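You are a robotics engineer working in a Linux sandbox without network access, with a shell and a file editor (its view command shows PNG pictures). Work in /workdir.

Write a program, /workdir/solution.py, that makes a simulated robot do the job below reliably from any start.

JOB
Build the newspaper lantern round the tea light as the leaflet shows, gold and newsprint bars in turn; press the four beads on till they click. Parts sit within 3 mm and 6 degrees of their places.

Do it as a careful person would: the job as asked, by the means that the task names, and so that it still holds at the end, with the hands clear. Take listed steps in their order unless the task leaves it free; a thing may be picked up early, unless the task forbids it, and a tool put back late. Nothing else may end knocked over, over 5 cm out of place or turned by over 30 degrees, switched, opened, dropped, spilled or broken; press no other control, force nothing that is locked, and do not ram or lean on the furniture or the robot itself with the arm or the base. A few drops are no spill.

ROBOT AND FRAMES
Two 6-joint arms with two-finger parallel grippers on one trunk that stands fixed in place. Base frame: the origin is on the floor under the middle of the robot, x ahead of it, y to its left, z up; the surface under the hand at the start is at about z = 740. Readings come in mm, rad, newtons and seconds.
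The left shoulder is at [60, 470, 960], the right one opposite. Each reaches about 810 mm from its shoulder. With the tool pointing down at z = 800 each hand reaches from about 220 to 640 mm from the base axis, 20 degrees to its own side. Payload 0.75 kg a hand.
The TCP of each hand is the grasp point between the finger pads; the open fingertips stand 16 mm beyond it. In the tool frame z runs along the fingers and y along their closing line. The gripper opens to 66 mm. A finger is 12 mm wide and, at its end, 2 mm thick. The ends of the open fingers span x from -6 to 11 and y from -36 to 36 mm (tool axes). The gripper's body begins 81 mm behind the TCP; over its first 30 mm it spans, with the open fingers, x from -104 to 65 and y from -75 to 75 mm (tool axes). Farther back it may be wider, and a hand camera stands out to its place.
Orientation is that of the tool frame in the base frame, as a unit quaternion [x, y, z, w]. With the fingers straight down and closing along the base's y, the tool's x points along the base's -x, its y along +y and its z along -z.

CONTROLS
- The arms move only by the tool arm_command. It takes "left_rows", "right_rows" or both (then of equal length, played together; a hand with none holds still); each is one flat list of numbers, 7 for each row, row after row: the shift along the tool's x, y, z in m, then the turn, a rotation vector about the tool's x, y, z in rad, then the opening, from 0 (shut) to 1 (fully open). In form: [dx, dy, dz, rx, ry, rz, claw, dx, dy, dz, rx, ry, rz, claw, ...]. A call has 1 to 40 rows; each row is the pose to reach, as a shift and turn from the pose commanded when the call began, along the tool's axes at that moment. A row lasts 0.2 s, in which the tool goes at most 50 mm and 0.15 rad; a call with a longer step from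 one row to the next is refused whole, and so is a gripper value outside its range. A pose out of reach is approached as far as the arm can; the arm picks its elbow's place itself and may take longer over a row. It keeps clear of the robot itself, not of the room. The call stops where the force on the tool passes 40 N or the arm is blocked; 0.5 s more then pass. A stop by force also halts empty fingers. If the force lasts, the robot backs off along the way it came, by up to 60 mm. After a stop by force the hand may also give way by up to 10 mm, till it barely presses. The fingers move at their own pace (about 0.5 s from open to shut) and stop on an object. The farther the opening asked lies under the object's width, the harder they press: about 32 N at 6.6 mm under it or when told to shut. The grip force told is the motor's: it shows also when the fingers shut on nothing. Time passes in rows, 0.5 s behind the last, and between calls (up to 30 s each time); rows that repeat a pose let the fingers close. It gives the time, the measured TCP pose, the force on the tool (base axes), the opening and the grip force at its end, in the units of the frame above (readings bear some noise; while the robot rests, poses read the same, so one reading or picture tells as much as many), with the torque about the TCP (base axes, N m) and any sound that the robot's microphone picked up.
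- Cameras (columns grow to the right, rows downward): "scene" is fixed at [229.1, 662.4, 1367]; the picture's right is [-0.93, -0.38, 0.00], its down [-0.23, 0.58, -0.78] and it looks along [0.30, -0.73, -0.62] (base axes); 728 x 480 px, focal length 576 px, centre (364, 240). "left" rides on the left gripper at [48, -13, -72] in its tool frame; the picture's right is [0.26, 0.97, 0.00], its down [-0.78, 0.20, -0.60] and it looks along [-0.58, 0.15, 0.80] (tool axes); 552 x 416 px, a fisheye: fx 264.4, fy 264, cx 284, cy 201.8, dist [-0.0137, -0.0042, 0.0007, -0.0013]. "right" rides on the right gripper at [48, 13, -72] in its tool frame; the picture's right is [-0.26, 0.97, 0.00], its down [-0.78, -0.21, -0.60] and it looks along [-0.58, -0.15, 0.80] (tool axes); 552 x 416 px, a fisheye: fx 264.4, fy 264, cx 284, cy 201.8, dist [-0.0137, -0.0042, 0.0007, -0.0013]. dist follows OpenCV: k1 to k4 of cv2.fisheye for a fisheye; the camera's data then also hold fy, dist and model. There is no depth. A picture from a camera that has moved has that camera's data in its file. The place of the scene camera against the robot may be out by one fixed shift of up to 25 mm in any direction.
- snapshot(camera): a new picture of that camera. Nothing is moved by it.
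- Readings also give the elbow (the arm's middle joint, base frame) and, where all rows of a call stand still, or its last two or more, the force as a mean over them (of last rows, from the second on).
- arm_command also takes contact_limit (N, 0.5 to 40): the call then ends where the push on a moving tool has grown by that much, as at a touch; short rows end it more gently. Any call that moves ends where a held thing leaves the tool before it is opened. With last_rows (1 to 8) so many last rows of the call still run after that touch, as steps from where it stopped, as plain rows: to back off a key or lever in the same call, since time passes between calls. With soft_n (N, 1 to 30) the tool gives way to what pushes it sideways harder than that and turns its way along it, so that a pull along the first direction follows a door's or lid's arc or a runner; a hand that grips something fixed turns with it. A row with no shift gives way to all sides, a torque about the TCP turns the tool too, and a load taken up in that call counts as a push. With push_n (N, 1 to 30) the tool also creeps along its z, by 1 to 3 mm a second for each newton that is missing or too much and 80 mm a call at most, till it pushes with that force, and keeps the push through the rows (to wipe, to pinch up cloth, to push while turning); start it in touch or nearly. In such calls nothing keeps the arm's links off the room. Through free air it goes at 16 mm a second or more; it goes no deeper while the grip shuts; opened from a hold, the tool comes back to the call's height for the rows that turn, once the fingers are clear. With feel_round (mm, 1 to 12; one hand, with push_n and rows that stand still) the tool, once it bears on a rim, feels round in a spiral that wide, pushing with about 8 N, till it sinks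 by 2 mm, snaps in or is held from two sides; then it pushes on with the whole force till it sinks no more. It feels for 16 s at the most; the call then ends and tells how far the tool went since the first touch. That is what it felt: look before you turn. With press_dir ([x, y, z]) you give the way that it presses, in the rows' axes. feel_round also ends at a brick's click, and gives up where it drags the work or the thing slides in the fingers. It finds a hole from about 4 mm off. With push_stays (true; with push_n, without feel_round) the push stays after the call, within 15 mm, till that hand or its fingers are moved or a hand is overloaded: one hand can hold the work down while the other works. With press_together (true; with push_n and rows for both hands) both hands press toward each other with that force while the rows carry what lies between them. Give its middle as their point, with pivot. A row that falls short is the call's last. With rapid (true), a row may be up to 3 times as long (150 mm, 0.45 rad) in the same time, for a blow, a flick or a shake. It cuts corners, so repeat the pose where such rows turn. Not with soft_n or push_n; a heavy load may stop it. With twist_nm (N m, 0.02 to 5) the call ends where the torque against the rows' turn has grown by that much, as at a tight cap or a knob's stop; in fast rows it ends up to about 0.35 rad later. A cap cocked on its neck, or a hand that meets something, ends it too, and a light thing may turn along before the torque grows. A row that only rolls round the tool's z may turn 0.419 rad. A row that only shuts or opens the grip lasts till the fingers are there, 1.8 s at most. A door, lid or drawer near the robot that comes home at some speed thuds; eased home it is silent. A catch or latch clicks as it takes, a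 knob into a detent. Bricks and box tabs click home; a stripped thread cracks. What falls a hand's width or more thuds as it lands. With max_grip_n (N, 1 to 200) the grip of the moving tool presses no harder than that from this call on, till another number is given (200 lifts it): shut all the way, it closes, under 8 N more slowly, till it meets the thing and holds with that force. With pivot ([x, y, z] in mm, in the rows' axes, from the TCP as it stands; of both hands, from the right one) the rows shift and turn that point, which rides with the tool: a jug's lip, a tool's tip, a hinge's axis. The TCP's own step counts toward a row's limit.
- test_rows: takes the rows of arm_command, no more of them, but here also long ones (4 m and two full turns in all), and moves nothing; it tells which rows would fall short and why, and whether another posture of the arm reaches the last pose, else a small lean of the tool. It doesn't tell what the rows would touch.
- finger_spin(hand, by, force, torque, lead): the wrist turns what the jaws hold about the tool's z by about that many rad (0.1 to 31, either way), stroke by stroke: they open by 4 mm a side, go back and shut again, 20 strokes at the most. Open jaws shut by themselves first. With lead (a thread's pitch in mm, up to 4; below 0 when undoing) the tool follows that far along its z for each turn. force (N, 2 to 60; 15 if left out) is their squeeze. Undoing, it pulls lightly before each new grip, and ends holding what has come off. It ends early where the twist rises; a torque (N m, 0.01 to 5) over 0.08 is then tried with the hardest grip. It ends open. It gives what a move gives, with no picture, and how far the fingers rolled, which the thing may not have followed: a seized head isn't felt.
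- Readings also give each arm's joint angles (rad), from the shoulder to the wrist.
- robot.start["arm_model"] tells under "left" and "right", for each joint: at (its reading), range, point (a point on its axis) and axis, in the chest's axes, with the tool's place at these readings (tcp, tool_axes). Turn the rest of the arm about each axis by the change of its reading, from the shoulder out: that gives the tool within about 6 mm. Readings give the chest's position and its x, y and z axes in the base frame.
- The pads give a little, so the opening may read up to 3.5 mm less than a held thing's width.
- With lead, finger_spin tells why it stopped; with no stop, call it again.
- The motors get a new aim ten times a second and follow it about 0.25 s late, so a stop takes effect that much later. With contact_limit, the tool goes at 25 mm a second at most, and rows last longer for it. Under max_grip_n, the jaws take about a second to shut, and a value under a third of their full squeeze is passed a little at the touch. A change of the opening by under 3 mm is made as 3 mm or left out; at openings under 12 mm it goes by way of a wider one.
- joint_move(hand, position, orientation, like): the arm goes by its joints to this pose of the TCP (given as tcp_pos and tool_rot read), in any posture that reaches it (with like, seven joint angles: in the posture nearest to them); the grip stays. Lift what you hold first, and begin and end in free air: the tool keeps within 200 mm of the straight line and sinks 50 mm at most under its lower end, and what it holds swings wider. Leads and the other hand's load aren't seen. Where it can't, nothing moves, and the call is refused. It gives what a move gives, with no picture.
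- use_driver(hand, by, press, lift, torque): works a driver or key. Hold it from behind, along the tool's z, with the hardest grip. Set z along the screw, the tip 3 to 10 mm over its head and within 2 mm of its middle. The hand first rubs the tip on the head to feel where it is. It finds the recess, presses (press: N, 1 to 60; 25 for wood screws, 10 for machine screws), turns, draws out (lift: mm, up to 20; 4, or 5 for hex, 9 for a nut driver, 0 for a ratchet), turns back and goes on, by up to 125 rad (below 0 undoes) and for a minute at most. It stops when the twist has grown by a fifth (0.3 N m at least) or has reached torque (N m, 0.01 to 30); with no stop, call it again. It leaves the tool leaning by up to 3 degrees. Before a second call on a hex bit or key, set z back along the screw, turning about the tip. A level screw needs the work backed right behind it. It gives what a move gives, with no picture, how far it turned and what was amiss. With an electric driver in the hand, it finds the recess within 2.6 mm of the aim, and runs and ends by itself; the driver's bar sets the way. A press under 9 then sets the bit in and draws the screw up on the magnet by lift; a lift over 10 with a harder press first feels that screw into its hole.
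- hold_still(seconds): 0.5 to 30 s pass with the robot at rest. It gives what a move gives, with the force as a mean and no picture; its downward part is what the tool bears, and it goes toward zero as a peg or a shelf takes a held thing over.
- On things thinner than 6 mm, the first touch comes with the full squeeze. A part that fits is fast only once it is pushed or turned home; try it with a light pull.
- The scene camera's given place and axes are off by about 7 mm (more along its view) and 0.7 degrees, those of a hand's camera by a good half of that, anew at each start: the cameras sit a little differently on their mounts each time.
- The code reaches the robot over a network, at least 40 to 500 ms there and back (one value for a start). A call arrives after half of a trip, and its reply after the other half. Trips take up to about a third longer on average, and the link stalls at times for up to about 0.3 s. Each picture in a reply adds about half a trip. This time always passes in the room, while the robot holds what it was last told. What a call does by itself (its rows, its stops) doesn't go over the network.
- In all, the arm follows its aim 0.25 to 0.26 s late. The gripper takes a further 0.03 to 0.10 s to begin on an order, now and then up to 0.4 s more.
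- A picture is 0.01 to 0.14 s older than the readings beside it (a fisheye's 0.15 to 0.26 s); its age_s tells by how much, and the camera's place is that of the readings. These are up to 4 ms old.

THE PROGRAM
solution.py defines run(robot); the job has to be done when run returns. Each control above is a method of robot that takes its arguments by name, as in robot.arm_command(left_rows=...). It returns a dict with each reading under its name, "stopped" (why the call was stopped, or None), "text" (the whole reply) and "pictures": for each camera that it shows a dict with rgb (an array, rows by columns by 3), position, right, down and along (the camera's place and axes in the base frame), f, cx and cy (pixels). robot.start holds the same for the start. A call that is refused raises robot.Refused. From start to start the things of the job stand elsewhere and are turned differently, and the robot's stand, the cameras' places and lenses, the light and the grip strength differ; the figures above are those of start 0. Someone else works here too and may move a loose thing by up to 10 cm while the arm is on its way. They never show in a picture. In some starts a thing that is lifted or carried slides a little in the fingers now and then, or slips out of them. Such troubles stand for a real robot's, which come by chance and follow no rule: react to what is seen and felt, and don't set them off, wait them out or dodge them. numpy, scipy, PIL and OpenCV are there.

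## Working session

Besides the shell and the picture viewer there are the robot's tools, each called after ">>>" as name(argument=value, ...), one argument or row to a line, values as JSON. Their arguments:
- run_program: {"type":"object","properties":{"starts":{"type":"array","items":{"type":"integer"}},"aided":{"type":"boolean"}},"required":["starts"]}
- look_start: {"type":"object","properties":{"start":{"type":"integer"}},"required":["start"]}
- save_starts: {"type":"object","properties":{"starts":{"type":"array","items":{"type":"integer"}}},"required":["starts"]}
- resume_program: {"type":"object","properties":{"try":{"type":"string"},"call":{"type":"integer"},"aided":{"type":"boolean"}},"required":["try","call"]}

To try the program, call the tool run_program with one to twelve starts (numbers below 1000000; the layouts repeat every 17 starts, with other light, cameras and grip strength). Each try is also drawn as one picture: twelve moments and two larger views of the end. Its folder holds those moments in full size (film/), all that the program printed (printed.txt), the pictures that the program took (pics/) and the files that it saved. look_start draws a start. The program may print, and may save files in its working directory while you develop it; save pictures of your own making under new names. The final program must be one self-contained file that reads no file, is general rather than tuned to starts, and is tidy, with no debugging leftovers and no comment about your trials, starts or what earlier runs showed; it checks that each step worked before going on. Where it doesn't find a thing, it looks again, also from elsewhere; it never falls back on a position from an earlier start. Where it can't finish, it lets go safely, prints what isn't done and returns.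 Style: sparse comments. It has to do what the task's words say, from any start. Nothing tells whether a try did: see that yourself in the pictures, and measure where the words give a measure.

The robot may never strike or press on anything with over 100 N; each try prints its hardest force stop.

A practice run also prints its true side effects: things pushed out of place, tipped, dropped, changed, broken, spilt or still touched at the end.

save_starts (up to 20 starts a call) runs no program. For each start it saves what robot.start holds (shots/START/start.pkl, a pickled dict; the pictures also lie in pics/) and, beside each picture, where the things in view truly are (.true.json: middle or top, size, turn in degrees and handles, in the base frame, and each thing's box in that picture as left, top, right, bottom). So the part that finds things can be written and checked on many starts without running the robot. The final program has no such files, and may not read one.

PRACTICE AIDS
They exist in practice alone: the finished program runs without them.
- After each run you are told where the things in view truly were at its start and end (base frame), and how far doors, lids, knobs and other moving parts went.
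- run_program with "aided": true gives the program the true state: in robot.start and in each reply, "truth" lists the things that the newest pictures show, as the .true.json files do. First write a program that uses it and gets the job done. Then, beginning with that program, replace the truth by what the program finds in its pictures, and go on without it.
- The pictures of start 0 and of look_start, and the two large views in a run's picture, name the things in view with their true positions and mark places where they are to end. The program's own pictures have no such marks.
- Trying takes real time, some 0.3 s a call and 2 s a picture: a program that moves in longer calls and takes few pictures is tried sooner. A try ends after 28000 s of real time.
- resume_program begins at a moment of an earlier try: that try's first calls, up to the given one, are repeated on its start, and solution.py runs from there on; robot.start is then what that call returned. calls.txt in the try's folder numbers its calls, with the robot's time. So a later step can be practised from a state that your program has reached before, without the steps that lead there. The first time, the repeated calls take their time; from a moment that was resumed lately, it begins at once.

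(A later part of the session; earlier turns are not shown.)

```bash
cd /workdir && cat src/i_cell.py src/j_find.py aided.py x_full.py x_part.py
```

```text
# ---------------------------------------------------------------- moving about and looking

class Trouble(Exception):
    """A step did not go as it should."""


def dome(elevations, count):
    return np.array([rz(a) @ ry(-e)[:, 0] for e in elevations for a in np.arange(count) * TAU / count])


STEEP, SLANT, LOW, AROUND = dome((0.85, 1.1, 1.4), 8), dome((0.75, 1.0), 12), dome((0.65,), 16), dome((0.45, 0.7, 0.95), 18)
DETOURS = ((0, 0), (0, 0.2), (0.2, 0), (0, 0.4), (0.45, 0), (0.3, 0.4))


class Cell:
    """The two hands among the parts."""

    def __init__(self, robot):
        self.robot, self.hands = robot, [Hand(robot, 'left'), Hand(robot, 'right')]
        self.parts, self.lost = [], [Part(kind) for kind in KINDS for _ in range(kind.count)]
        self.foot, self.wall, self.stale, self.in_vain = pose(), 152.0, True, 0

    def other(self, hand):
        return self.hands[hand is self.hands[0]]

    def lose(self, part, how):
        if part.hand:
            part.hand.let_go()
        part.seat, self.stale = None, True
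        self.parts.remove(part)
        self.lost.append(part)
        raise Trouble(f'a {part.kind.name} {how}')

    def check(self, hand):
        """Raises if the hand has lost what it held or its last move was cut short."""
        part = hand.load
        if part and ('left the tool' in (hand.stopped or '') or hand.width < part.hold.widths[0] / 2):
            if part.goal is None or np.linalg.norm((part.place - part.goal)[:2, 3]) > 8:
                self.lose(part, 'slipped from the fingers')
            hand.leave_in(part.goal)
            hand.grip(part.hold.loose)
            raise Trouble(f'a {part.kind.name} slipped from the fingers over its place')
        if hand.stopped:
            raise Trouble(hand.stopped)

    def bulk(self, without=None):
        return np.vstack([FITTINGS, BOARD_RIM] + [p.bulk for p in self.parts if p is not without and not p.hand])

    def gap(self, hand, tools, width, bulk):
        near = cKDTree(tools[:, :3, 3]).query(bulk[:, :3], distance_upper_bound=230)[0] < np.inf
        return np.minimum(gripper_gap(tools, width, bulk[near]), ground_gap(tools, width, self.wall, hand.gauge.base))

    def rate(self, hand, tools, widths, bulk, rises=(0,), comfort=6.0):
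        """A cost for each tool pose, and for the way up from it; infinite where it won't do."""
        flat = tools.reshape(-1, 4, 4)
        cost = np.maximum(strain(hand.gauge.joints(flat)), strain(hand.gauge.joints(raised(flat, rises[-1]))) - 1)
        gap = np.full(len(flat), 80.0)
        for rise in rises:
            for width in widths:
                fit = np.flatnonzero(cost < np.inf)
                if len(fit):
                    gap[fit] = np.minimum(gap[fit], self.gap(hand, raised(flat[fit], rise), width, bulk))
                    cost[gap < 0.1 * comfort] = np.inf
        return (cost + 3 * np.maximum(1 - gap / comfort, 0) ** 2).reshape(tools.shape[:-2])

    def cheapest(self, hand, tools, fees, *terms):
        """The least sum of fee and rate among many tool poses, and its index."""
        flat, fees = tools.reshape(-1, 4, 4), np.broadcast_to(fees, tools.shape[:-2]).ravel()
        least, best = fees + strain(hand.gauge.joints(flat)), (np.inf, 0)
        for batch in np.array_split(np.argsort(least), len(flat) // 100 + 1):
            if least[batch[0]] >= best[0]:
                break
            cost = fees[batch] + self.rate(hand, flat[batch], *terms)
            best = min(best, (cost.min(), batch[np.argmin(cost)]))
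        return best[0], np.unravel_index(best[1], tools.shape[:-2])

    @staticmethod
    def arm_bulk(hand, q):
        tool, wrist = hand.gauge.tool(q), hand.gauge.tool(q * [1, 1, 1, 1, 0, 1])
        forearm = carry(tool, (0, 0, -HAND)) - np.arange(1, 6)[:, None] * 60 * wrist[:3, 2]
        return np.vstack([moved(tool, ARM_BULK), balls([forearm], 45)])

    def apart(self, hand, path, bulk):
        """The room between an arm and a set of balls, at each point of its path."""
        own = np.array([self.arm_bulk(hand, q) for q in path])
        return (np.linalg.norm(own[:, :, None, :3] - bulk[:, :3], axis=-1) - own[..., 3:] - bulk[:, 3]).min((1, 2))

    def route(self, hand, goal):
        """Joint readings along a way to the goal, raised, swung out and drawn in as far as need be.

        With it comes the room to spare from the things below and from the other arm.
        """
        count = int(np.abs((goal - hand.q) * [4, 4, 3, 2, 2, 1]).max() / 0.25) + 5
        share = np.linspace(0, 1, 2 * count + 1)[:, None]
        other, bulk, ways = self.other(hand), self.bulk(), []
        for (out, back), lift in product(DETOURS, (0, 0.05, 0.1, 0.16, 0.24, 0.34, 0.48)):
            hump = np.abs(np.sin(np.pi * share)) ** 0.7 * [-out, -lift - back, 1.2 * back, 0, 0, 0]
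            path = np.clip(hand.q + (goal - hand.q) * share + hump, LOWEST, HIGHEST)
            tools = np.array([hand.gauge.tool(q) for q in path])
            gap = self.gap(hand, tools, max(hand.width, hand.opening), bulk)
            if hand.load:
                places, load = tools @ hand.load.grasp, hand.load.kind.bulk
                gap = np.minimum(gap, load_gap(places, load, bulk))
                gap = np.minimum(gap, [np.min(moved(p, load) @ [0, 0, 1, -1]) for p in places])
            gaps = np.array([gap, self.apart(hand, path, self.arm_bulk(other, other.q))])
            gone = np.linalg.norm(tools[:, :3, 3] - tools[[0, -1], None, :3, 3], axis=2)
            spare = (gaps - np.minimum((gaps[:, [0, -1], None] + 0.15 * gone).min(1) - 2, 25)).min(1)
            ways.append((min(*spare, 0) - 6 * (out + back + lift), path[2::2], spare))
            if spare.min() >= 0 or (spare[0] > -4 and spare[1] >= 0 and lift > 0.4):
                break
        return max(ways, key=first)[1:]

    def travel(self, hand, tool):
        goal, other = hand.gauge.exact_joints(tool), self.other(hand)
        if strain(goal) == np.inf:
            raise Trouble('a pose is out of reach')
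        hand.sync()
        if not other.load and self.apart(hand, [goal], self.arm_bulk(other, other.q))[0] < 20:
            self.park(other)
        path, spare = self.route(hand, goal)
        if spare[1] < -5:
            self.park(hand if other.load else other)
            path, spare = self.route(hand, goal)
        if spare.min() < -2:
            log('  tight route', spare)
        if spare.min() < -22:
            raise Trouble('there is no free way')
        hand.trim = np.zeros(6)
        hand.follow(path)
        self.check(hand)

    def park(self, hand):
        """Takes a hand out of the way, and tells whether it had to move."""
        home = backward(hand.side, pose(DOWN, (330, hand.side * 400, 1000)))
        if np.abs(hand.q - home).max() < 0.1:
            return False
        hand.sync()
        hand.follow(self.route(hand, home)[0])
        self.check(hand)
        return True

    def blockers(self, hand):
        other = self.other(hand)
        return finger_bodies(hand.tool, hand.width) + finger_bodies(other.tool, other.width) + [(PALM, other.tool)]

    def bodies(self, without=None):
        return [p.body for p in self.parts if p is not without] + [(TABLE_TOP, pose())]

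    def look(self, hand, picture=None):
        """Takes a picture and lets the board and the foot in it correct the arm's gauge."""
        picture = picture or hand.snapshot()
        doubt, tool = hand.gauge.doubt(hand.q), hand.tool
        view = View(picture, tool @ hand.mount)
        sights = [(view, BOARD + FOOT, self.blockers(hand) + self.bodies())]
        sure = np.diag(doubt)[:3].max() < 5
        for reaches in ((10, 4, 4), (40, 20, 8, 4, 4))[not sure:]:
            fit = Fit(sights, pose(), doubt, reaches, hinge=tool)
            view.trusted = fit.cover > 0.6 and fit.count > 15
            if view.trusted:
                hand.gauge.learn(hand.q, inv(fit.place) @ tool, fit.spread)
                break
        view.camera, view.blockers = hand.tool @ hand.mount, self.blockers(hand)
        log('  look', hand.name, twist(inv(tool) @ hand.tool) * [1, 1, 1, 57, 57, 57], round(fit.cover, 2), fit.count)
        return view

    def fit(self, part, views, spread, reaches, hinge=np.eye(4), rise=0):
        others = self.bodies(part) + [(BOARD, pose()), (FOOT + PEGS, self.foot)]
        sights = [(view, part.kind.shape, view.blockers + others) for view in views]
        fit = (BeadFit if part.kind is BEAD else Fit)(sights, shift(z=rise) @ part.place, spread, reaches, part.place, hinge)
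        log('  fit', part.kind.name, twist(inv(part.place) @ fit.place) * [1, 1, 1, 57, 57, 57], round(fit.cover, 2), fit.count)
        return fit

    def vantage(self, hands, points, directions, distances, fees=0.0, avoid=None):
        """Brings the camera of one of the hands to see some points from one of the directions, and tells which hand."""
        target = points.mean(0)
        eyes = np.array([target + d * directions for d in distances]).reshape(-1, 3)
        fees = np.ravel([fees + np.zeros(len(directions)) + 0.7 * k for k in range(len(distances))])
        along = unit(target - eyes)
        across = unit(np.cross(along, UP + [1e-3, 0, 0]))
        frames = np.tile(np.eye(4), (len(eyes), 1, 1))
        frames[:, :3] = np.stack([np.cross(across, along), across, along, eyes], -1)
        options = [(np.inf, None, None)] * 5
        for hand in hands:
            # The target is to show just above the fingertips.
            tools = frames[:, None] @ [pose(rz(a) @ ry(0.3)) @ shift(*-hand.mount[:3, 3]) for a in np.arange(8) * TAU / 8]
            cost = 0.4 * self.rate(hand, tools, (GAPE,), self.bulk(), comfort=150) + fees[:, None]
            other = self.other(hand)
            stands = avoid or [other.q]
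            bulk, there = np.vstack([self.arm_bulk(other, q) for q in stands]), other.gauge.tool(stands[0])
            screens = finger_bodies(there, other.width) + [(PALM, there)] if other.load else []
            screens += [(TOWER, pose())] * bool(beyond_foot(*target[:2]) > 0 and self.parts)
            for i, j in zip(*np.unravel_index(np.argsort(cost, None), cost.shape)):
                if cost[i, j] >= options[-1][0]:
                    break
                hidden = cast(screens, eyes[i], unit(points - eyes[i]))[0] < np.linalg.norm(points - eyes[i], axis=1) - 3
                q = hand.gauge.exact_joints(tools[i, j])
                room = self.apart(hand, [q], bulk)[0] if other.load else np.inf
                if strain(q) < np.inf and room > 8:
                    total = cost[i, j] + 6 * hidden.mean() + 0.1 * np.abs(q - hand.q).max() + max(1.5 - room / 30, 0)
                    options = sorted(options + [(total, hand, tools[i, j])], key=first)[:-1]
        for need, (cost, hand, tool) in product((-5, -20), options):
            if hand and (not self.other(hand).load or self.route(hand, hand.gauge.exact_joints(tool))[1].min() > need):
                log('  vantage', hand.name, round(cost, 2), hand.gauge.exact_joints(tool))
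                hand.opening = GAPE
                if np.abs(hand.gauge.exact_joints(tool) - hand.q).max() > 0.1:
                    self.travel(hand, tool)
                return hand
        if any(self.other(hand).load and self.park(hand) for hand in hands):
            return self.vantage(hands, points, directions, distances, fees[:len(directions)], avoid)
        raise Trouble('there is no view of the work')


# ---------------------------------------------------------------- finding the parts

LOOKOUTS = np.array([(x, side * y, 0.0) for side in (1, -1) for x, y in ((-90, 85), (70, 85), (70, 235), (-90, 235))])


def awkward(part):
    """Whether a part may lie otherwise than flat on the board."""
    return part.kind is BEAD or part.place[2, 2] < 0.995 or beyond_board(*part.bulk[:, :2].T).max() > -5


class Finder(Cell):
    def calibrate(self, hand):
        """Finds how the camera truly sits on the hand, from pictures of the fingers at two openings."""
        shots = [(self.robot.start['pictures'][hand.name], hand.width)]
        hand.grip(30)
        shots.append((hand.snapshot(), hand.width))
        hand.grip(GAPE)
        sights = [(View(picture, hand.mount),
                   [finger(side, [(z, xs, np.add(ys, width / 2)) for z, xs, ys in FINGER_END]) for side in (-1, 1)], [])
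                  for picture, width in shots]
        fit = Fit(sights, pose(), [3] * 3 + [0.005] * 3, (25, 10, 4, 4))
        log('calibrate', twist(fit.place), fit.cover)
        hand.mount = inv(fit.place) @ hand.mount

    def locate(self, hand):
        """Finds the board and the foot with one hand's camera, from where it is or else from elsewhere."""
        for spot in (None, (300, 210), (400, 310), (400, 120)):
            if spot:
                hand.jump(backward(hand.side, pose(ry(-0.25) @ DOWN, (spot[0], hand.side * spot[1], 1060))))
            picture = hand.snapshot() if spot else self.robot.start['pictures'][hand.name]
            hand.gauge = Gauge(hand.side, find_site(View(picture, forward(hand.side, hand.q) @ hand.mount)))
            if self.look(hand, picture).trusted:
                return
        raise Trouble('the board with the foot is not to be seen')

    def free_hands(self):
        return [hand for hand in self.hands if not hand.load]

    def lies(self, part, place, views):
        """Notes where a loose part lies, and of a bead how clear it is which way its hole points."""
        turn = part.place[:3, :3] if np.linalg.norm((place - part.place)[:3, 3]) < 15 else np.eye(3)
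        part.place, part.views = place, views
        self.wall = max(self.wall, part.bulk[:, 0].max() + 8)
        if part.kind is BEAD:
            near = sorted(views, key=lambda view: np.linalg.norm(view.camera[:3, 3] - place[:3, 3]))[:5]
            fit = self.fit(part, near, (4, 4, 1), (10,))
            hole = hole_from(signs := fit.hole_signs())
            part.place = pose(turn if hole is None else swing(-UP, hole), fit.place[:3, 3])
            part.plain = signs.max() > 0.25

    def close_views(self, place, count=2):
        """Close views of a spot, one after the other, from all round it."""
        point = place[None, :3, 3]
        directions, distances = (SLANT, (175, 205)) if count == 2 else (LOW, (150, 180))
        fees = 2 * (directions @ place[:3, 0]) ** 2 * (count == 2)
        for _ in range(count):
            view = self.look(self.vantage(self.free_hands(), point, directions, distances, fees))
            facing = unit(directions[:, :2]) @ unit(view.camera[:2, 3] - point[0, :2])
            fees = fees + 6 * ((1 + facing) / 2) ** (count - 1)
            yield view

    def study(self, part):
        """Looks more closely at a part that may lie awkwardly; at a bead till its hole shows, if it does."""
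        part.studied, views, kind = True, [], part.kind
        for view in self.close_views(part.place, 4 if kind is BEAD else 2):
            views.append(view)
            if len(views) == 2:
                score, place = lay(kind, views, spot_of(part.place))
                log('  study', kind.name, round(score, 2), twist(place))
                if score < 0.5 * kind.clear:
                    self.lose(part, 'is not where it was')
                views += part.views * bool(np.linalg.norm((place - part.place)[:3, 3]) < 12)
            if len(views) >= 2:
                self.lies(part, lay(kind, views, spot_of(place))[1], views)
                if part.plain:
                    return

    def search(self, views, thorough):
        """Looks for the lost parts in the views. If thorough, it goes and checks doubtful finds."""
        enough = max(0.85 - 0.15 * self.in_vain, 0.55)
        for kind in KINDS:
            wanted = [part for part in self.lost if part.kind is kind]
            known = np.vstack([FITTINGS] + [part.bulk for part in self.parts])
            spots = likely_spots(kind, views, known, len(wanted) + 2) if wanted else []
            for score, place in sorted((lay(kind, views, spot) for spot in spots), key=lambda find: -find[0]):
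                log('  find', kind.name, round(score, 2), twist(place))
                if not wanted or score < (enough - 0.35 if thorough else 1) * kind.clear:
                    break
                if load_gap(place[None], kind.bulk, known)[0] < -3.5:
                    continue
                seen = views
                if score < kind.clear:
                    seen = list(self.close_views(place))
                    score, place = lay(kind, seen, spot_of(place))
                    log('  closer', round(score, 2), twist(place))
                    if score < enough * kind.clear:
                        continue
                part = min(wanted, key=lambda p: np.linalg.norm((p.place - place)[:3, 3]))
                part.steady = np.linalg.norm((part.place - place)[:3, 3]) < 6
                part.studied = seen is not views and kind is not BEAD
                wanted.remove(part)
                self.lost.remove(part)
                self.parts.append(part)
                self.lies(part, place, seen)
                known = np.vstack([known, part.bulk])

    def survey(self):
        """Looks over the work surface until the lost parts are found, first near where one was last."""
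        views, points, self.stale = [], LOOKOUTS + 30 * rz(2.4 * self.in_vain)[:, 0] * bool(self.in_vain), False
        if self.parts:
            points = points[np.argsort(np.linalg.norm(points - self.lost[-1].place[:3, 3], axis=1))]
        for point in points:
            views.append(self.look(self.vantage(self.free_hands(), point[None], STEEP, (225, 255), 6 * (1 - STEEP[:, 2]))))
            if len(views) == len(points) or (self.parts and len(views) in (2, 4)):
                self.search(views, len(views) > 2)
            if not self.lost:
                break
        self.in_vain = self.in_vain + 1 if self.lost else 0
# dev scaffolding: truth, logging
import sys,pickle,time; sys.path.insert(0,'/workdir')
import lib
from lib import *
np.set_printoptions(precision=2,suppress=True,linewidth=200)
KIND={'gold bar':GOLD_BAR,'newsprint bar':NEWS_BAR,'bangle crown':CROWN,'battery tea light':LIGHT,'top bead':BEAD}
BYNAME={k.name:k for k in KIND.values()}
def truth(tr,S): return [(KIND[t['name']],pose(rz(np.radians(t['yaw'])),np.array(t['centre'])-S[:3,3]+[0,0,{LIGHT:-18}.get(KIND[t['name']],0)]),t['tilt']) for t in tr if t['name'] in KIND]
LOG=[None]; CUR=[None]
def flog(*a):
    if LOG[0]: print(*[round(float(x),2) if isinstance(x,(float,np.floating)) else (np.array(x) if isinstance(x,tuple) else x) for x in a],file=LOG[0],flush=True)
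lib.log=flog
class Spy:
    def __init__(s,robot):
        s.r=robot; s.Refused=robot.Refused; s.start=robot.start; s.truth=robot.start.get('truth',[]); s.n=0; s.t=robot.start.get('time_s',0); s.events=[]
        if s.t!=0 or 'left_width' not in s.start: s.start=pickle.load(open('/workdir/shots/0/start.pkl','rb'))
    def __getattr__(s,name):
        def f(**k):
            r=getattr(s.r,name)(**k); s.truth=r.get('truth',s.truth); s.n+=1; s.t=r.get('time_s',s.t)
            t=[l for l in r['text'].split('\n') if 'hear' in l]
            if t or r.get('stopped'): flog('  !!',s.n,name,r.get('stopped'),t); s.events.append((s.n,(r.get('stopped') or '')[:60],t))
            return r
        return f
SEATS=[s for k,ss in STEPS for s in ss]
HOLDS=[h for k in KINDS for h in k.holds]
class Pk(pickle.Pickler):
    def persistent_id(s,o):
        if isinstance(o,Kind): return ('k',o.name)
        if isinstance(o,Hold): return ('h',HOLDS.index(o))
        if isinstance(o,Spy): return ('r',0)
        if isinstance(o,View): return ('v',0)
        if isinstance(o,np.ndarray):
            for i,x in enumerate(SEATS):
                if x is o: return ('s',i)
class Up(pickle.Unpickler):
    def persistent_load(s,p): return {'k':lambda:BYNAME[p[1]],'h':lambda:HOLDS[p[1]],'r':lambda:s.robot,'v':lambda:None,'s':lambda:SEATS[p[1]]}[p[0]]()
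class Dev(Builder):
    """The real program; the truth, if there, is only logged."""
    def __init__(s,robot):
        LOG[0]=open('log.txt','w'); super().__init__(Spy(robot)); s.book=[]; s.t0=time.time(); s.S=None; s.notes=[]
        F=[t['centre'] for t in s.robot.truth if t['name']=='lantern foot']
        if F: s.S=shift(F[0][0],F[0][1],752)
    def say(s,part,P=None):
        P=part.place if P is None else P
        T=[t for t in truth(s.robot.truth,s.S) if t[0] is part.kind] if s.S is not None else []
        if not T: return ''
        k,p,t=min(T,key=lambda a:np.linalg.norm(a[1][:3,3]-P[:3,3])); return f"TRUE {p[:3,3]} yaw {np.degrees(yaw_of(p)):.0f} tilt {t}"
    def fit(s,part,*a,**k):
        f=super().fit(part,*a,**k); flog('     ',f.place[:3,3],s.say(part,f.place),'call',s.robot.n); return f
    def lies(s,part,*a):
        super().lies(part,*a); flog('  lies',part.kind.name,part.place[:3,3],'yaw %.0f tilt %.0f'%(np.degrees(yaw_of(part.place)),np.degrees(np.arccos(part.place[2,2].clip(-1,1)))),s.say(part))
    def lose(s,part,how):
        s.notes.append(f'{part.kind.name} {how} @{s.robot.n}'); flog('  lose',s.say(part)); super().lose(part,how)
    def look(s,h,*a):
        v=super().look(h,*a)
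        s.book.append(dict(n=s.robot.n if not a else 0,h=h.name,cam=dict(f=v.focal[0],fy=v.focal[1],cx=v.centre[0],cy=v.centre[1],dist=v.dist),camera=v.camera,tools=[x.tool for x in s.hands],widths=[x.width for x in s.hands],truth=s.robot.truth,S=s.S,foot=s.foot,parts=[(p.kind.name,p.place,p.hand and p.hand.name) for p in s.parts]))
        return v
    def advance(s,kind,seats):
        flog('----- call',s.robot.n,'sim %.0f real %.0f'%(s.robot.t,time.time()-s.t0)); s.dump(f'st{s.robot.n}.pkl'); s.save()
        super().advance(kind,seats)
    def dump(s,name):
        with open(name,'wb') as f: Pk(f).dump(({k:v for k,v in s.__dict__.items() if k not in('book','t0')},s.robot.n))
    def restore(s,name):
        u=Up(open(name,'rb')); u.robot=s.robot; d,s.robot.n=u.load(); s.__dict__.update(d)
        for p in s.parts+s.lost: p.views=[]
    def save(s): pickle.dump(s.book,open('log.pkl','wb'))
    def prepare(s):
        for h in s.hands: s.calibrate(h); s.locate(h)
    def go(s,f):
        import traceback
        try: f(); print('END ok',end=' ')
        except (Trouble,s.robot.Refused) as t: print('GAVE UP',t,end=' ')
        except Exception: print(traceback.format_exc()[-900:]); flog(traceback.format_exc())
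        try: s.leave()
        finally: s.save()
        print('sim %.0f real %.0f'%(s.robot.t,time.time()-s.t0),s.notes)
import sys; sys.path.insert(0,'/workdir')
from aided import *
CAP=3900
class X(Dev):
    def advance(s,kind,seats):
        if time.time()-s.t0>CAP: raise s.robot.Refused('cap')
        super().advance(kind,seats)
def run(robot):
    b=X(robot)
    def job(): b.prepare(); b.build()
    b.go(job)
import sys; sys.path.insert(0,'/workdir')
from aided import *
def run(robot):
    b=Dev(robot)
    def job():
        b.prepare(); b.survey(np.zeros(3))
        bars=[p for p in b.parts if p.kind in BARS]; L=STEPS[1][1]
        bars.sort(key=lambda p:-b.plans(p,L[1:],b.bulk())[0][0]-2*tilt_of(p.place)-awkward(p))
        for p in bars[2:]: p.misses=40
        STEPS[:]=[(bars[0].kind,L[:1]),(bars[1].kind,L[1:]),STEPS[-1]]
        b.build()
    b.go(job)
```

```bash
cd /workdir && cat src/d_view.py src/h_see.py; cat lg.sh ed.py st.py an5.py vw.py dry.py | head -200
```

```text
# ---------------------------------------------------------------- pictures

GREENNESS = np.float32([-0.45, 1, -0.55])


def blur(image, sigma):
    return cv2.GaussianBlur(np.float32(image), (0, 0), sigma)


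class View:
    """A fisheye picture with the camera's pose in the site frame."""

    def __init__(self, picture, camera):
        self.camera = camera
        self.focal = np.array([picture['f'], picture.get('fy', picture['f'])], float)
        self.centre = np.array([picture['cx'], picture['cy']], float)
        self.dist = np.array(picture['dist'], float)
        self.rgb = np.asarray(picture['rgb'], np.float32)
        logs = np.log(blur(self.rgb, 0.6) + 4)
        self.looks = np.dstack([logs[..., 0] - logs[..., 1], logs[..., 2] - logs[..., 1], logs[..., 1]])
        lit = self.looks[::3, ::3][self.looks[::3, ::3, 2] > 4.2]
        blueness = lit[:, 1] - lit[:, 0]
        self.blue = np.median(lit[blueness > np.percentile(blueness, 97) - 0.12], 0)
        red, blue, level = (self.blue + LOOKS).T
        self.colours = np.exp(level[:, None] + np.c_[red, 0 * red, blue])
        self.level, self.maps = self.looks[..., 2] - self.blue[2], {}
        # Greenness is blind to white highlights; its shade is that of the light which falls on a green thing.
        balanced = np.float32(self.rgb / self.colours[WHITE] * self.colours[WHITE, 1])
        self.green, self.shade = balanced @ GREENNESS, np.log(np.maximum(balanced ** 2.2 @ GREENNESS, 0) + 200) / 2.2
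        gripper = np.uint8((self.level < -0.55) & (self.likeness(BLACK, 0.15) > 0.3))
        self.free = 1 - np.float32(cv2.dilate(cv2.morphologyEx(gripper, cv2.MORPH_OPEN, np.ones((15, 15))), np.ones((11, 11))))

    def likeness(self, stuff, tolerance):
        return np.exp(-0.5 * np.sum((self.looks[..., :2] - self.blue[:2] - LOOKS[stuff, :2]) ** 2, -1) / tolerance ** 2)

    def evidence(self, kind):
        """How much each pixel looks like a kind of part. Gold differs from the table's wood by its fine grain."""
        if kind not in self.maps:
            stuffs = {solid.stuff for solid in kind.shape}
            found = [self.likeness(stuff, tolerance) for stuff, tolerance in
                     ((NEWS, 0.1), (WHITE, 0.1), (GREEN, 0.3), (RED, 0.25)) if stuff in stuffs]
            if kind.shape[0].stuff == GOLD:
                golden = cv2.erode(self.likeness(GOLD, 0.16), np.ones((3, 3))) ** 3 + 1e-4
                mean = blur(self.level * golden, 2.5) / blur(golden, 2.5)
                grain = blur(np.abs(self.level - mean) * golden, 1.5) / blur(golden, 1.5)
                found.append(self.likeness(GOLD, 0.16) * np.clip((grain - 0.015) / 0.04, 0, 1))
            lit = 1 if kind in (BEAD, CROWN) else np.clip((blur(self.level, 1) + 0.95) / 0.4, 0, 1)
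            self.maps[kind] = blur(np.max(found, 0) * lit, 1.2)
        return self.maps[kind]

    def pixels(self, rays):
        d = rays @ self.camera[:3, :3]
        r = np.maximum(np.hypot(d[..., 0], d[..., 1]), 1e-9)
        angle = np.arctan2(r, d[..., 2])
        bent = angle * np.polyval(np.r_[self.dist[::-1], 1], np.minimum(angle, 1.4) ** 2)
        return self.centre + self.focal * d[..., :2] * (bent / r)[..., None]

    def project(self, points):
        return self.pixels(np.asarray(points, float) - self.camera[:3, 3])

    def shows(self, pixels, margin=2):
        size = np.array(self.rgb.shape[1::-1])
        return (np.all((pixels > margin) & (pixels < size - 1 - margin), -1)
                & (np.linalg.norm(pixels - self.centre, axis=-1) < 0.98 * self.focal[0] - margin))

    @staticmethod
    def sample(image, pixels):
        grid = np.ascontiguousarray(pixels, np.float32)
        return cv2.remap(np.float32(image), grid, None, cv2.INTER_LINEAR, borderMode=cv2.BORDER_REPLICATE)


class Edges:
    """The outline points of a body that a view should show, and how well each offset across them fits."""

    CHROMA = np.array([1.0, 1.0, 0.35])
    STEP = 0.5

    def __init__(self, view, solids, place, others, reach, spacing=4.0):
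        eye, focal = view.camera[:3, 3], view.focal[0]
        local = carry(inv(place), eye)
        points, outs, inner = [], [], []
        for solid in solids:
            p, tangent = solid.outline(local, spacing / focal)
            out = unit(np.cross(p - local, tangent))
            points.append(p)
            outs.append(out * np.sign(np.sum(out * (p - solid.centre), 1))[:, None])
            inner.append(np.full(len(p), solid.stuff))
        points, outs, inner = carry(place, np.vstack(points)), np.vstack(outs) @ place[:3, :3].T, np.hstack(inner)
        keep = view.shows(view.project(points), 4)
        points, outs, inner = points[keep], outs[keep], inner[keep]
        far, rays = np.linalg.norm(points - eye, axis=1), unit(points - eye)
        sides = np.cross(rays, outs)
        probes = [(1, 0), (3, 0), (-1.5, 0), (1.5, 2.5), (1.5, -2.5)]
        probes = unit(np.vstack([rays + (a * outs + b * sides) / focal for a, b in probes]))
        depth, stuff, which = (a.reshape(5, -1) for a in cast([(solids, place)] + others, eye, probes))
        outer = stuff[0]
        contrast = (LOOKS[outer] - LOOKS[inner]) * self.CHROMA
        beyond = np.where(inner == HOLE, which == 0, (depth > far - 1) | (stuff == TABLE))
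        keep = (np.all(beyond[[0, 1, 3, 4]], 0) & (stuff[1] == outer)
                & (which[2] == 0) & (stuff[2] == inner) & (np.linalg.norm(contrast, axis=1) > 0.13))
        self.points, self.outs, self.inner, self.outer = points[keep], outs[keep], inner[keep], outer[keep]
        self.scale, contrast = focal / far[keep], contrast[keep]
        self.offsets = np.arange(-reach - 4, reach + 4.1, self.STEP)
        self.score = np.zeros((keep.sum(), len(self.offsets)))
        if not keep.any():
            return
        lines = rays[keep, None] + outs[keep, None] * self.offsets[:, None] / focal
        grids = [view.pixels(lines + k * sides[keep, None] / focal) for k in (-1.3, 0, 1.3)]
        looks = sum(view.sample(view.looks, grid) for grid in grids) / 3 * self.CHROMA
        size = np.linalg.norm(contrast, axis=1)[:, None]
        slope = gaussian_filter1d(np.einsum('nsc,nc->ns', looks, contrast), 2, 1, order=1) / size ** 2
        self.score = np.clip(slope * 7.5, 0, 1.3) * view.shows(grids[1])
        # For the exact place, a mix of the channels that is blind to the shading of the inner stuff.
        inside, outside = view.colours[self.inner], view.colours[self.outer]
        blind = outside - unit(inside) * np.sum(outside * unit(inside), 1)[:, None]
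        distinct = np.linalg.norm(blind, axis=1) > 0.07 * np.linalg.norm(outside, axis=1)
        mix = np.where((distinct & (self.inner < BLACK))[:, None], blind, outside - inside)
        profile = np.einsum('nsc,nc->ns', sum(view.sample(view.rgb, grid) for grid in grids), mix)
        self.sharp = np.maximum(gaussian_filter1d(profile, 2, 1, order=1), 0)
        self.trust = np.minimum(size[:, 0] / 0.45, 1) ** 2

    def peaks(self, expected, width):
        """The best edge near each expected offset, and its strength."""
        rows = np.arange(len(self.score))
        top = np.zeros_like(self.score)
        top[:, 1:-1] = self.score[:, 1:-1] * ((self.score[:, 1:-1] >= self.score[:, :-2])
                                              & (self.score[:, 1:-1] >= self.score[:, 2:]))
        k = np.argmax(np.minimum(top, 0.8) * np.exp(-0.5 * ((self.offsets - expected[:, None]) / (2 * width)) ** 2), 1)
        strength = np.minimum(top[rows, k], 0.8) / 0.8
        near = np.exp(-0.5 * ((np.arange(len(self.offsets)) - k[:, None]) / 4.0) ** 2)
        k = np.clip(np.argmax(self.sharp * near * (self.score > 0.1), 1), 1, len(self.offsets) - 2)
        a, b, c = (self.sharp[rows, k + i] for i in (-1, 0, 1))
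        fine = np.clip((a - c) / np.minimum(2 * (a - 2 * b + c), -1e-6), -1, 1)
        return self.offsets[k] + self.STEP * fine, strength


class Fit:
    """A body's pose fitted to views. Its spread holds for shifts and turns of a frame (hinge) fixed in the body."""

    def __init__(self, sights, guess, spread, reaches=(10, 4), prior=None, hinge=np.eye(4)):
        prior = guess if prior is None else prior
        self.spread = np.diag(np.square(spread)) if np.ndim(spread) == 1 else spread
        stiffness = np.linalg.inv(self.spread)
        self.place, self.cover, self.count = guess, 0.0, 0
        for reach in reaches:
            self.edges = [Edges(view, solids, self.place, others, reach) for view, solids, others in sights]
            edges = [e for e in self.edges if len(e.points)]
            if not edges:
                self.cover, self.count = 0.0, 0
                return
            back = inv(self.place @ hinge)
            points = carry(back, np.vstack([e.points for e in edges]))
            outs = np.vstack([e.outs for e in edges]) @ back[:3, :3].T
            slopes = np.c_[outs, np.cross(points, outs)] * np.hstack([e.scale for e in edges])[:, None]
            trust = np.hstack([e.trust for e in edges])
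            cuts = np.cumsum([len(e.points) for e in edges])[:-1]
            pull, move = twist(back @ prior @ hinge), np.zeros(6)
            for width in np.geomspace(reach * 0.6, max(0.7, reach / 8), 7):
                expected = slopes @ move
                found, strength = np.hstack([e.peaks(x, width) for e, x in zip(edges, np.split(expected, cuts))])
                weight = trust * strength ** 2 / (1 + ((found - expected) / width) ** 2) ** 2 / (1 + width ** 2)
                normal = slopes.T @ (slopes * weight[:, None]) + stiffness
                move = np.linalg.solve(normal, slopes.T @ (weight * found) + stiffness @ pull)
            self.place = self.place @ hinge @ untwist(move) @ inv(hinge)
            self.misses = found - slopes @ move
            self.good = (np.abs(self.misses) < 1.5) & (strength > 0.4)
            self.count, self.spread = int(self.good.sum()), np.linalg.inv(normal)
            self.cover = float(trust @ self.good / trust.sum())


# ---------------------------------------------------------------- finding things in pictures

def plane(xs, ys, z):
    """Points of a level plane as a picture: x along the rows, y down the columns."""
    return np.stack(np.broadcast_arrays(xs[None, :], ys[:, None], float(z)), -1)


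def find_site(view):
    """The rough pose of the board and the foot, from a view whose camera is given in the base frame."""
    xs, ys, table = np.arange(0, 1000, 5.0), np.arange(-800, 800, 5.0), 740 + BOARD_THICK
    maps = np.zeros((len(ys), len(xs), 2), np.float32)
    for k, (stuff, z) in enumerate(((BLUE, table), (BROWN, table + FOOT_TOP))):
        pixels = view.project(plane(xs, ys, z))
        maps[..., k] = view.sample((view.level > -0.95) * (view.likeness(stuff, 0.12) - 0.3), pixels) * view.shows(pixels)
    best = (-np.inf,)
    for yaw in np.arange(-0.4, 0.41, 0.05):
        x, y, _ = np.moveaxis(plane(np.arange(-250, 251, 5.0), np.arange(-380, 381, 5.0), 0) @ rz(yaw), -1, 0)
        foot, out = beyond_foot(x, y) < 0, beyond_board(x, y)
        pattern = np.float32(np.dstack([(out < 0) * 1.0 - (out > 0) * (out < 50) - 4 * foot, 3 * foot]))
        _, score, _, (i, j) = cv2.minMaxLoc(cv2.matchTemplate(maps, pattern, cv2.TM_CCORR))
        best = max(best, (score, yaw, xs[i] + 250, ys[j] + 380))
    return pose(rz(best[1]), (*best[2:], table))


SURFACE = plane(np.arange(-204, 301, 2.0), np.arange(-480, 481, 2.0), 0)
SURFACE[..., 2] = blur(floor_height(SURFACE[..., 0], SURFACE[..., 1]), 3)


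def top_view(kind, views, known):
    """How much each spot of the work surface looks like a part of this kind, leaving out the known balls."""
    points, total, weights = SURFACE + (kind.under + kind.bulk[:, 2].mean()) * UP, 0, 0.03
    for view in views:
        free, eye = view.free.copy(), view.camera[:3, 3]
        radii = (known[:, 3] + 1.5) * view.focal[0] / np.linalg.norm(known[:, :3] - eye, axis=1)
        for (x, y), radius in zip(view.project(known[:, :3]), radii):
            cv2.circle(free, (round(x), round(y)), round(radius) + 1, 0, -1)
        pixels, away = view.project(points), eye - points
        weight = view.shows(pixels, 4) * view.sample(free, pixels) * (230 * away[..., 2] / np.sum(away ** 2, -1)) ** 2
        total, weights = total + weight * np.sqrt(view.sample(view.evidence(kind), pixels)), weights + weight
    return cv2.morphologyEx(np.float32((total / weights) ** 2), cv2.MORPH_TOPHAT, np.ones((21, 21)))


def likely_spots(kind, views, known, count):
    """Where the footprint of a kind fits the top view best: x, y and yaw."""
    top, grid = top_view(kind, views, known), plane(*[np.arange(-84, 85, 2.0)] * 2, 0)
    best, yaws = np.zeros(top.shape), np.zeros(top.shape)
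    for yaw in np.arange(0, kind.period + 0.01, 0.08):
        away = (cdist(grid[..., :2].reshape(-1, 2), kind.bulk[:, :2] @ rz(-yaw)[:2, :2]) - kind.bulk[:, 3]).min(1)
        inside, around = away < 0, (away > 4) & (away < 12)
        score = cv2.filter2D(top, -1, np.float32(inside / inside.sum() - around / around.sum()).reshape(grid.shape[:2]))
        yaws[score > best], best = yaw, np.maximum(best, score)
    spots = []
    while len(spots) < count and best.max() > 0.15:
        at = np.unravel_index(np.argmax(best), best.shape)
        spots.append(np.r_[SURFACE[at][:2], yaws[at]])
        local = (SURFACE - SURFACE[at]) @ rz(yaws[at])
        best[np.hypot(np.maximum(np.abs(local[..., 0]) - kind.bulk[:, 0].max(), 0), local[..., 1]) < 14] = 0
    return spots


def resting(kind, spots, roll):
    """The poses in which a part with that roll comes to lie at many spots (x, y, yaw)."""
    points, radii = kind.bulk[:, :3] @ rx(roll).T, kind.bulk[:, 3]
    if kind is BEAD:
        points, radii = points - kind.under * UP, 0 * radii
    c, s = np.cos(spots[:, 2:]), np.sin(spots[:, 2:])
    x, y = spots[:, :1] + c * points[:, 0] - s * points[:, 1], spots[:, 1:2] + s * points[:, 0] + c * points[:, 1]
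    need = radii - BOARD_THICK
    for out, top in ((beyond_board(x, y), 0), (beyond_foot(x, y), FOOT_TOP)):
        need = np.where(out < radii, top + np.sqrt(np.maximum(radii ** 2 - np.maximum(out, 0) ** 2, 0)), need)
    pitches = np.arange(-0.3, 0.31, 0.025) if kind in BARS else np.zeros(1)
    heights = ((need - points[:, 2])[:, None] + pitches[:, None] * points[:, 0]).max(2)
    lowest = np.argmin(heights + np.abs(pitches), 1)
    places = np.tile(np.eye(4), (len(spots), 1, 1))
    places[:, :3, :3] = Rotation.from_euler('ZYX', np.c_[spots[:, 2], pitches[lowest], np.full(len(spots), roll)]).as_matrix()
    places[:, :3, 3] = np.c_[spots[:, :2], heights.min(1)]
    return places


def rings(centres, normals, radius):
    across = unit(np.cross(normals, (0.31, 0.53, 0.79)))
    return np.array([centres + x * across + y * np.cross(normals, across) for x, y, _ in circle(radius, 10)])


def hole_darkness(view, centres, normals):
    """How much darker than its surround the mouth of each of many holes shows, and how squarely it is seen."""
    inside, around = (np.array([view.sample(view.level, view.project(points)) for points in rings(centres, normals, radius)])
                      for radius in (1.4, 4.8))
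    pixels, facing = view.project(centres), np.sum(unit(view.camera[:3, 3] - centres) * normals, -1)
    return np.percentile(around, 25, axis=0) - inside.mean(0), facing * view.shows(pixels) * view.sample(view.free, pixels)


def agreement(kind, views, places):
    """For each of many poses: how well the part's looks show on it and not beside it, and how well its holes show."""
    def placed(points):
        return np.array(points) @ places[:, :3, :3].transpose(0, 2, 1) + places[:, None, :3, 3]

    probes, looks, seen, holes = placed(kind.probes), 0, 0.1, 0
    for view in views:
        pixels, near = view.project(probes), (230 / np.linalg.norm(view.camera[:3, 3] - places[0, :3, 3])) ** 2
        weight = near * view.shows(pixels) * view.sample(view.free, pixels)
        looks, seen = looks + (weight * view.sample(view.evidence(kind), pixels)) @ kind.signs, seen + weight.mean(1)
        if kind.holes:
            centres = placed([hole.centre for hole in kind.holes])
            dark, facing = hole_darkness(view, centres, placed([h.centre + h.axes[:, 2] for h in kind.holes]) - centres)
            holes = holes + near / 2 * np.sum(np.clip((facing - 0.25) / 0.4, 0, 1) * (np.clip(dark / 0.8, 0, 1) - 0.25), 1)
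    return (looks + holes) / seen


def spot_of(place):
    return np.r_[place[:2, 3], yaw_of(place)]


def lay(kind, views, spot, rolls=(0, 0.25, -0.25, 0.5, -0.5, np.pi / 2)):
    """How well the best resting pose near a spot (x, y, yaw) agrees with the views, and that pose."""
    steps = np.arange(-3, 4)
    grid = np.stack(np.meshgrid(steps, steps, steps / 60 if kind.period else [0]), -1).reshape(-1, 3)
    views, best = [view for view in views if view.shows(view.project((*spot[:2], 0)), -20)], (-np.inf,)
    for roll in rolls if kind in BARS else (0,):
        centre = spot
        for step in (2.5, 0.8):
            places = resting(kind, centre + step * grid, roll)
            score = agreement(kind, views, places) - 2e-3 * np.linalg.norm(grid * (1, 1, 60), axis=1)
            centre, place = centre + step * grid[np.argmax(score)], places[np.argmax(score)]
        level = np.ptp(floor_height(*moved(place, kind.bulk)[:, :2].T)) == 0
        score = score.max() - (0.3 if level else 0.01) * np.sin(2 * abs(roll))
        if score > best[0]:
            best = score, place
    return best


NORMALS = sphere(3000)


class Disc:
    """The circle that a bead makes in a view, sought within some reach of where its centre is expected."""

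    def __init__(self, view, others, centre, reach):
        eye = view.camera[:3, 3]
        axes, far = swing(UP, centre - eye), np.linalg.norm(centre - eye)
        pixel = far / view.focal[0]
        radius = BEAD_RADIUS - 0.4 * pixel
        grid = plane(*[np.arange(-reach - 12, reach + 12.1, 0.5)] * 2, 0)
        away, pixels = np.linalg.norm(grid, axis=-1), view.project(centre + grid @ axes.T)
        green = view.sample(np.clip(view.green / (view.rgb[..., 1] + 12) / 0.12 - 0.6, 0, 1), pixels) * view.shows(pixels)
        near = away[2 * reach:-2 * reach, 2 * reach:-2 * reach]
        fill = cv2.filter2D(green, -1, np.float32((2.0 * (near < radius) - (near < 12)) / np.sum(near < radius)))
        at = np.unravel_index(np.argmax(fill - 0.08 * (away / reach) ** 2 - (away > reach)), fill.shape)
        guess = found = grid[at] + radius * UP
        ways, offsets, stiffness = circle(1, 48), np.arange(-3.5, 2.6, 0.1), np.diag([0.25, 0.25, 11])
        for width in np.maximum((1.2, 0.6, 0.35, 0.25), pixel / 2):
            pixels = view.project(centre + (found * (1, 1, 0) + ways[:, None] * (found[2] + offsets)[:, None]) @ axes.T)
            profiles = view.sample(view.green, pixels)
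            fall = -30 * pixel * gaussian_filter1d(profiles, 8 * pixel, 1, order=1, mode='nearest')
            outside = np.array([np.interp(offsets + 2 * pixel, offsets, profile) for profile in profiles])
            score = np.maximum(fall - np.maximum(outside, 0), 0)
            k = np.argmax(score * np.exp(-0.5 * (offsets / (2 * width + 0.5)) ** 2), 1)
            peak = fall * np.exp(-0.5 * ((offsets - offsets[k, None]) / (1.5 * pixel)) ** 2)
            peak = np.maximum(peak - 0.7 * peak.max(1, keepdims=True), 1e-9)
            misses = peak @ offsets / peak.sum(1)
            strength = np.minimum(score[np.arange(len(k)), k] / 12, 1) * view.shows(pixels[:, -1])
            weight = strength / (1 + (misses / width / np.where(misses > 0, 2, 1)) ** 2) ** 2 / (2 * width) ** 2
            weighted = (ways + UP).T * weight
            step = np.linalg.solve(weighted @ (ways + UP) + stiffness, weighted @ misses + stiffness @ (guess - found))
            found = found + step
        self.cover = np.mean((np.abs(misses - (ways + UP) @ step) < 1.5 * width) & (strength > 0.3))
        self.view, self.others, self.fill, self.ray = view, others, fill[at], unit(centre + axes[:, :2] @ found[:2] - eye)
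        self.expected, self.centre = centre, eye + self.ray * far * radius / found[2]
        along = np.outer(self.ray, self.ray)
        self.weight = self.cover ** 2 * ((np.eye(3) - along) / (0.2 + pixel / 4) ** 2 + along / (0.018 * far) ** 2)

    def hole_signs(self, turn):
        """How much speaks for or against the bead's hole in each of the NORMALS of a frame."""
        view, normals, eye = self.view, NORMALS @ turn.T, self.view.camera[:3, 3]
        mouths = eye + self.ray * np.linalg.norm(self.expected - eye) + BEAD.under * normals
        inside, around = (view.sample(view.shade, view.project(rings(mouths, normals, radius))) for radius in (1.5, 4.7))
        dark = np.percentile(around, 15, axis=0) - inside.mean(0)
        rays = (rings(self.expected + BEAD.under * normals, normals, 3)[::2] - eye).reshape(-1, 3)
        free = np.all((cast(self.others, eye, unit(rays))[0] > np.linalg.norm(rays, axis=1) - 3).reshape(-1, len(normals)), 0)
        return free * np.clip((-normals @ self.ray - 0.2) / 0.3, 0, 1) * (np.clip(dark, 0, 0.8) - 0.06)


class BeadFit:
    """Like Fit, for a bead, whose outline tells nothing of its turn."""

    def __init__(self, sights, guess, spread, reaches, prior, hinge):
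        centre, axes = prior[:3, 3], (prior @ hinge)[:3, :3]
        discs = [Disc(view, others, guess[:3, 3], min(reaches[0], 14))
                 for view, _, others in sights if view.shows(view.project(centre))]
        self.discs = [disc for disc in discs if disc.cover > 0.25 and disc.fill > 0.2]
        stiffness, move = axes / np.square(spread[:3]) @ axes.T, np.zeros(3)
        shares = np.ones(len(self.discs))
        for _ in range(3 if self.discs else 0):
            weights = [share * disc.weight for share, disc in zip(shares, self.discs)]
            move = np.linalg.solve(sum(weights) + stiffness, sum(w @ (d.centre - centre) for w, d in zip(weights, self.discs)))
            shares = [1 / (1 + np.sum(np.cross(d.centre - centre - move, d.ray) ** 2) / 2) for d in self.discs]
        self.place, self.count = shift(*move) @ prior, 16 * len(self.discs)
        self.cover = max((min(1.0, 2 * disc.cover) * share for share, disc in zip(shares, self.discs)), default=0.0)

    def hole_signs(self, turn=np.eye(3)):
        return sum((disc.hole_signs(turn) for disc in self.discs), np.zeros(len(NORMALS)))


def hole_from(signs, least=0.08):
    """The direction from a bead's centre to its hole, if the signs are clear."""
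    log('  hole', round(signs.max(), 2), NORMALS[np.argmax(signs)])
    return unit(np.maximum(signs - 0.7 * signs.max(), 0) @ NORMALS) if signs.max() > least else None
#!/bin/bash
# lg.sh run [from to]: condensed log
awk -v a=${2:-0} -v b=${3:-99999} '/^----- call/{n=$3} /call [0-9]+$/{n=$NF} {if(n>=a&&n<=b)print}' runs/$1/log.txt | grep -E "${4:-^-----|=====|shut|entered|placed|TROUBLE|hole in|release cost|set down|press|!!|study|lose|confirm|closer}" | sed 's/  */ /g' | cut -c1-170
def sub(f,a,b,n=1):
    s=open('/workdir/src/'+f).read(); assert s.count(a)>=1,(f,a); assert n!=1 or s.count(a)==1,(f,a,s.count(a)); open('/workdir/src/'+f,'w').write(s.replace(a,b))
def between(f,a,b,new):
    s=open('/workdir/src/'+f).read(); assert s.count(a)==1,(f,a,s.count(a)); i=s.index(a); j=s.index(b,i+1) if b else len(s); open('/workdir/src/'+f,'w').write(s[:i]+new+s[j:])
# load a dumped builder state offline
from aided import *
import lib
class Rb:
    class Refused(Exception): pass
    n=0; truth=[]
def state(run,n):
    b=Builder.__new__(Builder); u=Up(open(f'/workdir/runs/{run}/st{n}.pkl','rb')); u.robot=Rb; d,_=u.load(); b.__dict__.update(d); return b
import sys,re,pickle,numpy as np
from aided import *
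for run in sys.argv[1:]:
    L=open(f'runs/{run}/log.txt').read().split('\n'); book={e['n']:e for e in pickle.load(open(f'runs/{run}/log.pkl','rb'))}
    print('==',run); last=[]; bead=False
    for i,l in enumerate(L):
        if l.startswith('====='): bead='bead' in l
        if 'TRUE' in l and 'call' in l: last.append(l)
        if bead and l.startswith('  entered'):
            a,b=[x for x in last if x.split()[-1]!=last[-1].split()[-1]][-1],last[-1]
            def P(x):
                n=int(x.split()[-1]); e=book[n]; v=re.findall(r'\[([^\]]*)\]',x); est=np.array(v[0].split(),float); tr=np.array(v[1].split(),float)
                part=[p for p in e['parts'] if p[2]][0]; k=int(part[2]=='right'); T=e['tools'][k]; post=np.sign(est[:2])*42+e['foot'][:2,3]
                ft=[t['centre'] for t in e['truth'] if t['name']=='lantern foot']; 
                return est-np.r_[post,0],tr-np.r_[np.sign(est[:2])*42+(np.array(ft[0][:2])-e['S'][:2,3] if ft else 0),0],x.split('tilt')[1].split()[0],round(np.degrees(tilt_of(part[1]))),T,carry(inv(T),est),n
            A,B=P(a),P(b)
            print(A[6],'est',A[0].round(1),'true',A[1].astype(int),'tilt',A[2],'| est',B[0].round(1),'true',B[1].astype(int),'tilt',B[2],'| tool moved',(carry(B[4],A[5])-carry(A[4],A[5])).round(1),'slid',(B[5]-A[5]).round(1),'OK' if float(l.split()[2])<6.5 and float(l.split()[1])<2.5 else '--')
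# viewer for logged pictures of a run
import pickle,glob,cv2,numpy as np
from lib import *
import lib; lib.log=lambda *a:None
from mont import mont
from dev import draw
np.set_printoptions(precision=2,suppress=True,linewidth=200)
from aided import truth,BYNAME
class Run:
    def __init__(s,run):
        s.run=run; s.book=pickle.load(open(f'runs/{run}/log.pkl','rb'))
        calls=[int(l.split()[0]) for l in open(f'runs/{run}/calls.txt') if 'snapshot' in l]
        fs=[f for f in sorted(glob.glob(f'runs/{run}/pics/*.png')) if not f.split('/')[-1].startswith('000')]
        s.files=dict(zip(calls,sorted(fs,key=lambda f:int(f.split('/')[-1].split('_')[0])))); s.by={b['n']:b for b in s.book}
    def view(s,n):
        b=s.by[n]; v=View(dict(b['cam'],rgb=cv2.imread(s.files[n])[...,::-1].copy()),b['camera']); i=int(b['h']=='right')
        v.blockers=finger_bodies(b['tools'][i],b['widths'][i])+finger_bodies(b['tools'][1-i],b['widths'][1-i])+[(PALM,b['tools'][1-i])]
        v.b=b; return v
    def crop(s,n,p,r=50,scale=4):
        v=s.view(n); x,y=v.project(np.array(p,float)); im=v.rgb[...,::-1].astype('u1')
        return cv2.warpAffine(im,np.array([[scale,0,scale*(r-x)],[0,scale,scale*(r-y)]]),(2*r*scale,2*r*scale),flags=cv2.INTER_CUBIC)
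# kinematic dry run of the planner on detected layouts
from sv import *
import sys,time,lib
from aided import flog,LOG
class R:
    class Refused(Exception): pass
class H(Hand):
    def jump(s,q): s.q=s.aim=q; s.synced=True
    def follow(s,path,**k): s.q=s.aim=path[-1]; s.stopped=None; s.width=s.expect if s.load else s.opening; return True
    def send(s,aims,**k): s.clicked=True; return True
    def grip(s,o): s.opening=o; s.width=o or s.expect
class Dry(Builder):
    def look(s,h,*a): 
        class V: camera=h.tool@h.mount
        return V
    def confirm(s,p,h): return True
    def study(s,p): p.studied=True; list(s.close_views(p.place,4 if p.kind is BEAD else 2))
    def fit(s,b,V,*a):
        class F:
            place=b.place; cover=1; count=50
            def hole_signs(turn=np.eye(3)):
                hole=-b.place[:3,2]
                return np.exp(50*(NORMALS@(hole@turn)-1))*(unit(V[0].camera[:3,3]-b.place[:3,3])@hole>0.4)
        return F
    def measure(s,h): pass
    def pick(s,part,c,hand,hold,grip):
        hand.expect=np.mean(hold.widths) if hold is not ASKEW else 4.8+7*np.sqrt(1-grip[1,1]**2)*(abs(grip[1,1])<0.9)
        super().pick(part,c,hand,hold,grip); hand.width=hand.expect
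    def secure(s,p):
        if p.kind is BEAD: s.press(p,0,14)
        p.done=True
    def survey(s):
        s.stale=False; p=s.lost.pop(); s.parts.append(p); P=p.place
        if p.kind is not BEAD: p.place=resting(p.kind,spot_of(P)[None],0)[0]
        elif P[2,2]>0.8: p.place=shift(*P[:2,3],7)
def quiet(*a):
    if (a[0]=='=====' and (a[2]>4.9 or a[4])) or (a[0]=='  release cost' and a[1]>3) or a[0] in('  set down','  tight route') or (a[0]=='TROUBLE' and 'set down' not in str(a[1])): flog(*a[:6])
for k in map(int,sys.argv[1:]):
    V,T=survey(k); r=R(); r.start=pickle.load(open(f'shots/{k}/start.pkl','rb')); S,_=pickle.load(open(rundir(k)+'/truth.pkl','rb'))
    GOLD_BAR.clear=0.45; b=Builder(r); LOG[0]=None; b.close_views=lambda p,n=2:V; t=time.time(); b.in_vain=2; b.search(V,True); LOG[0]=sys.stdout
    print('#### layout',k,len(b.parts),[(round(np.degrees(np.arccos(p.place[2,2]))),min((x for x in T if x[0] is BEAD),key=lambda x:np.linalg.norm(x[1][:3,3]-p.place[:3,3]))[2]) for p in b.parts if p.kind is BEAD],'%.0fs'%(time.time()-t))
    b.__class__=Dry; del b.close_views; b.lost=[]
    for h in b.hands: h.__class__=H; h.gauge=Gauge(h.side,S)
    lib.log=quiet; t=time.time()
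    try: b.build()
    except Trouble as e: print('GAVE UP',e)
    print('%.0fs'%(time.time()-t)); lib.log=flog
```

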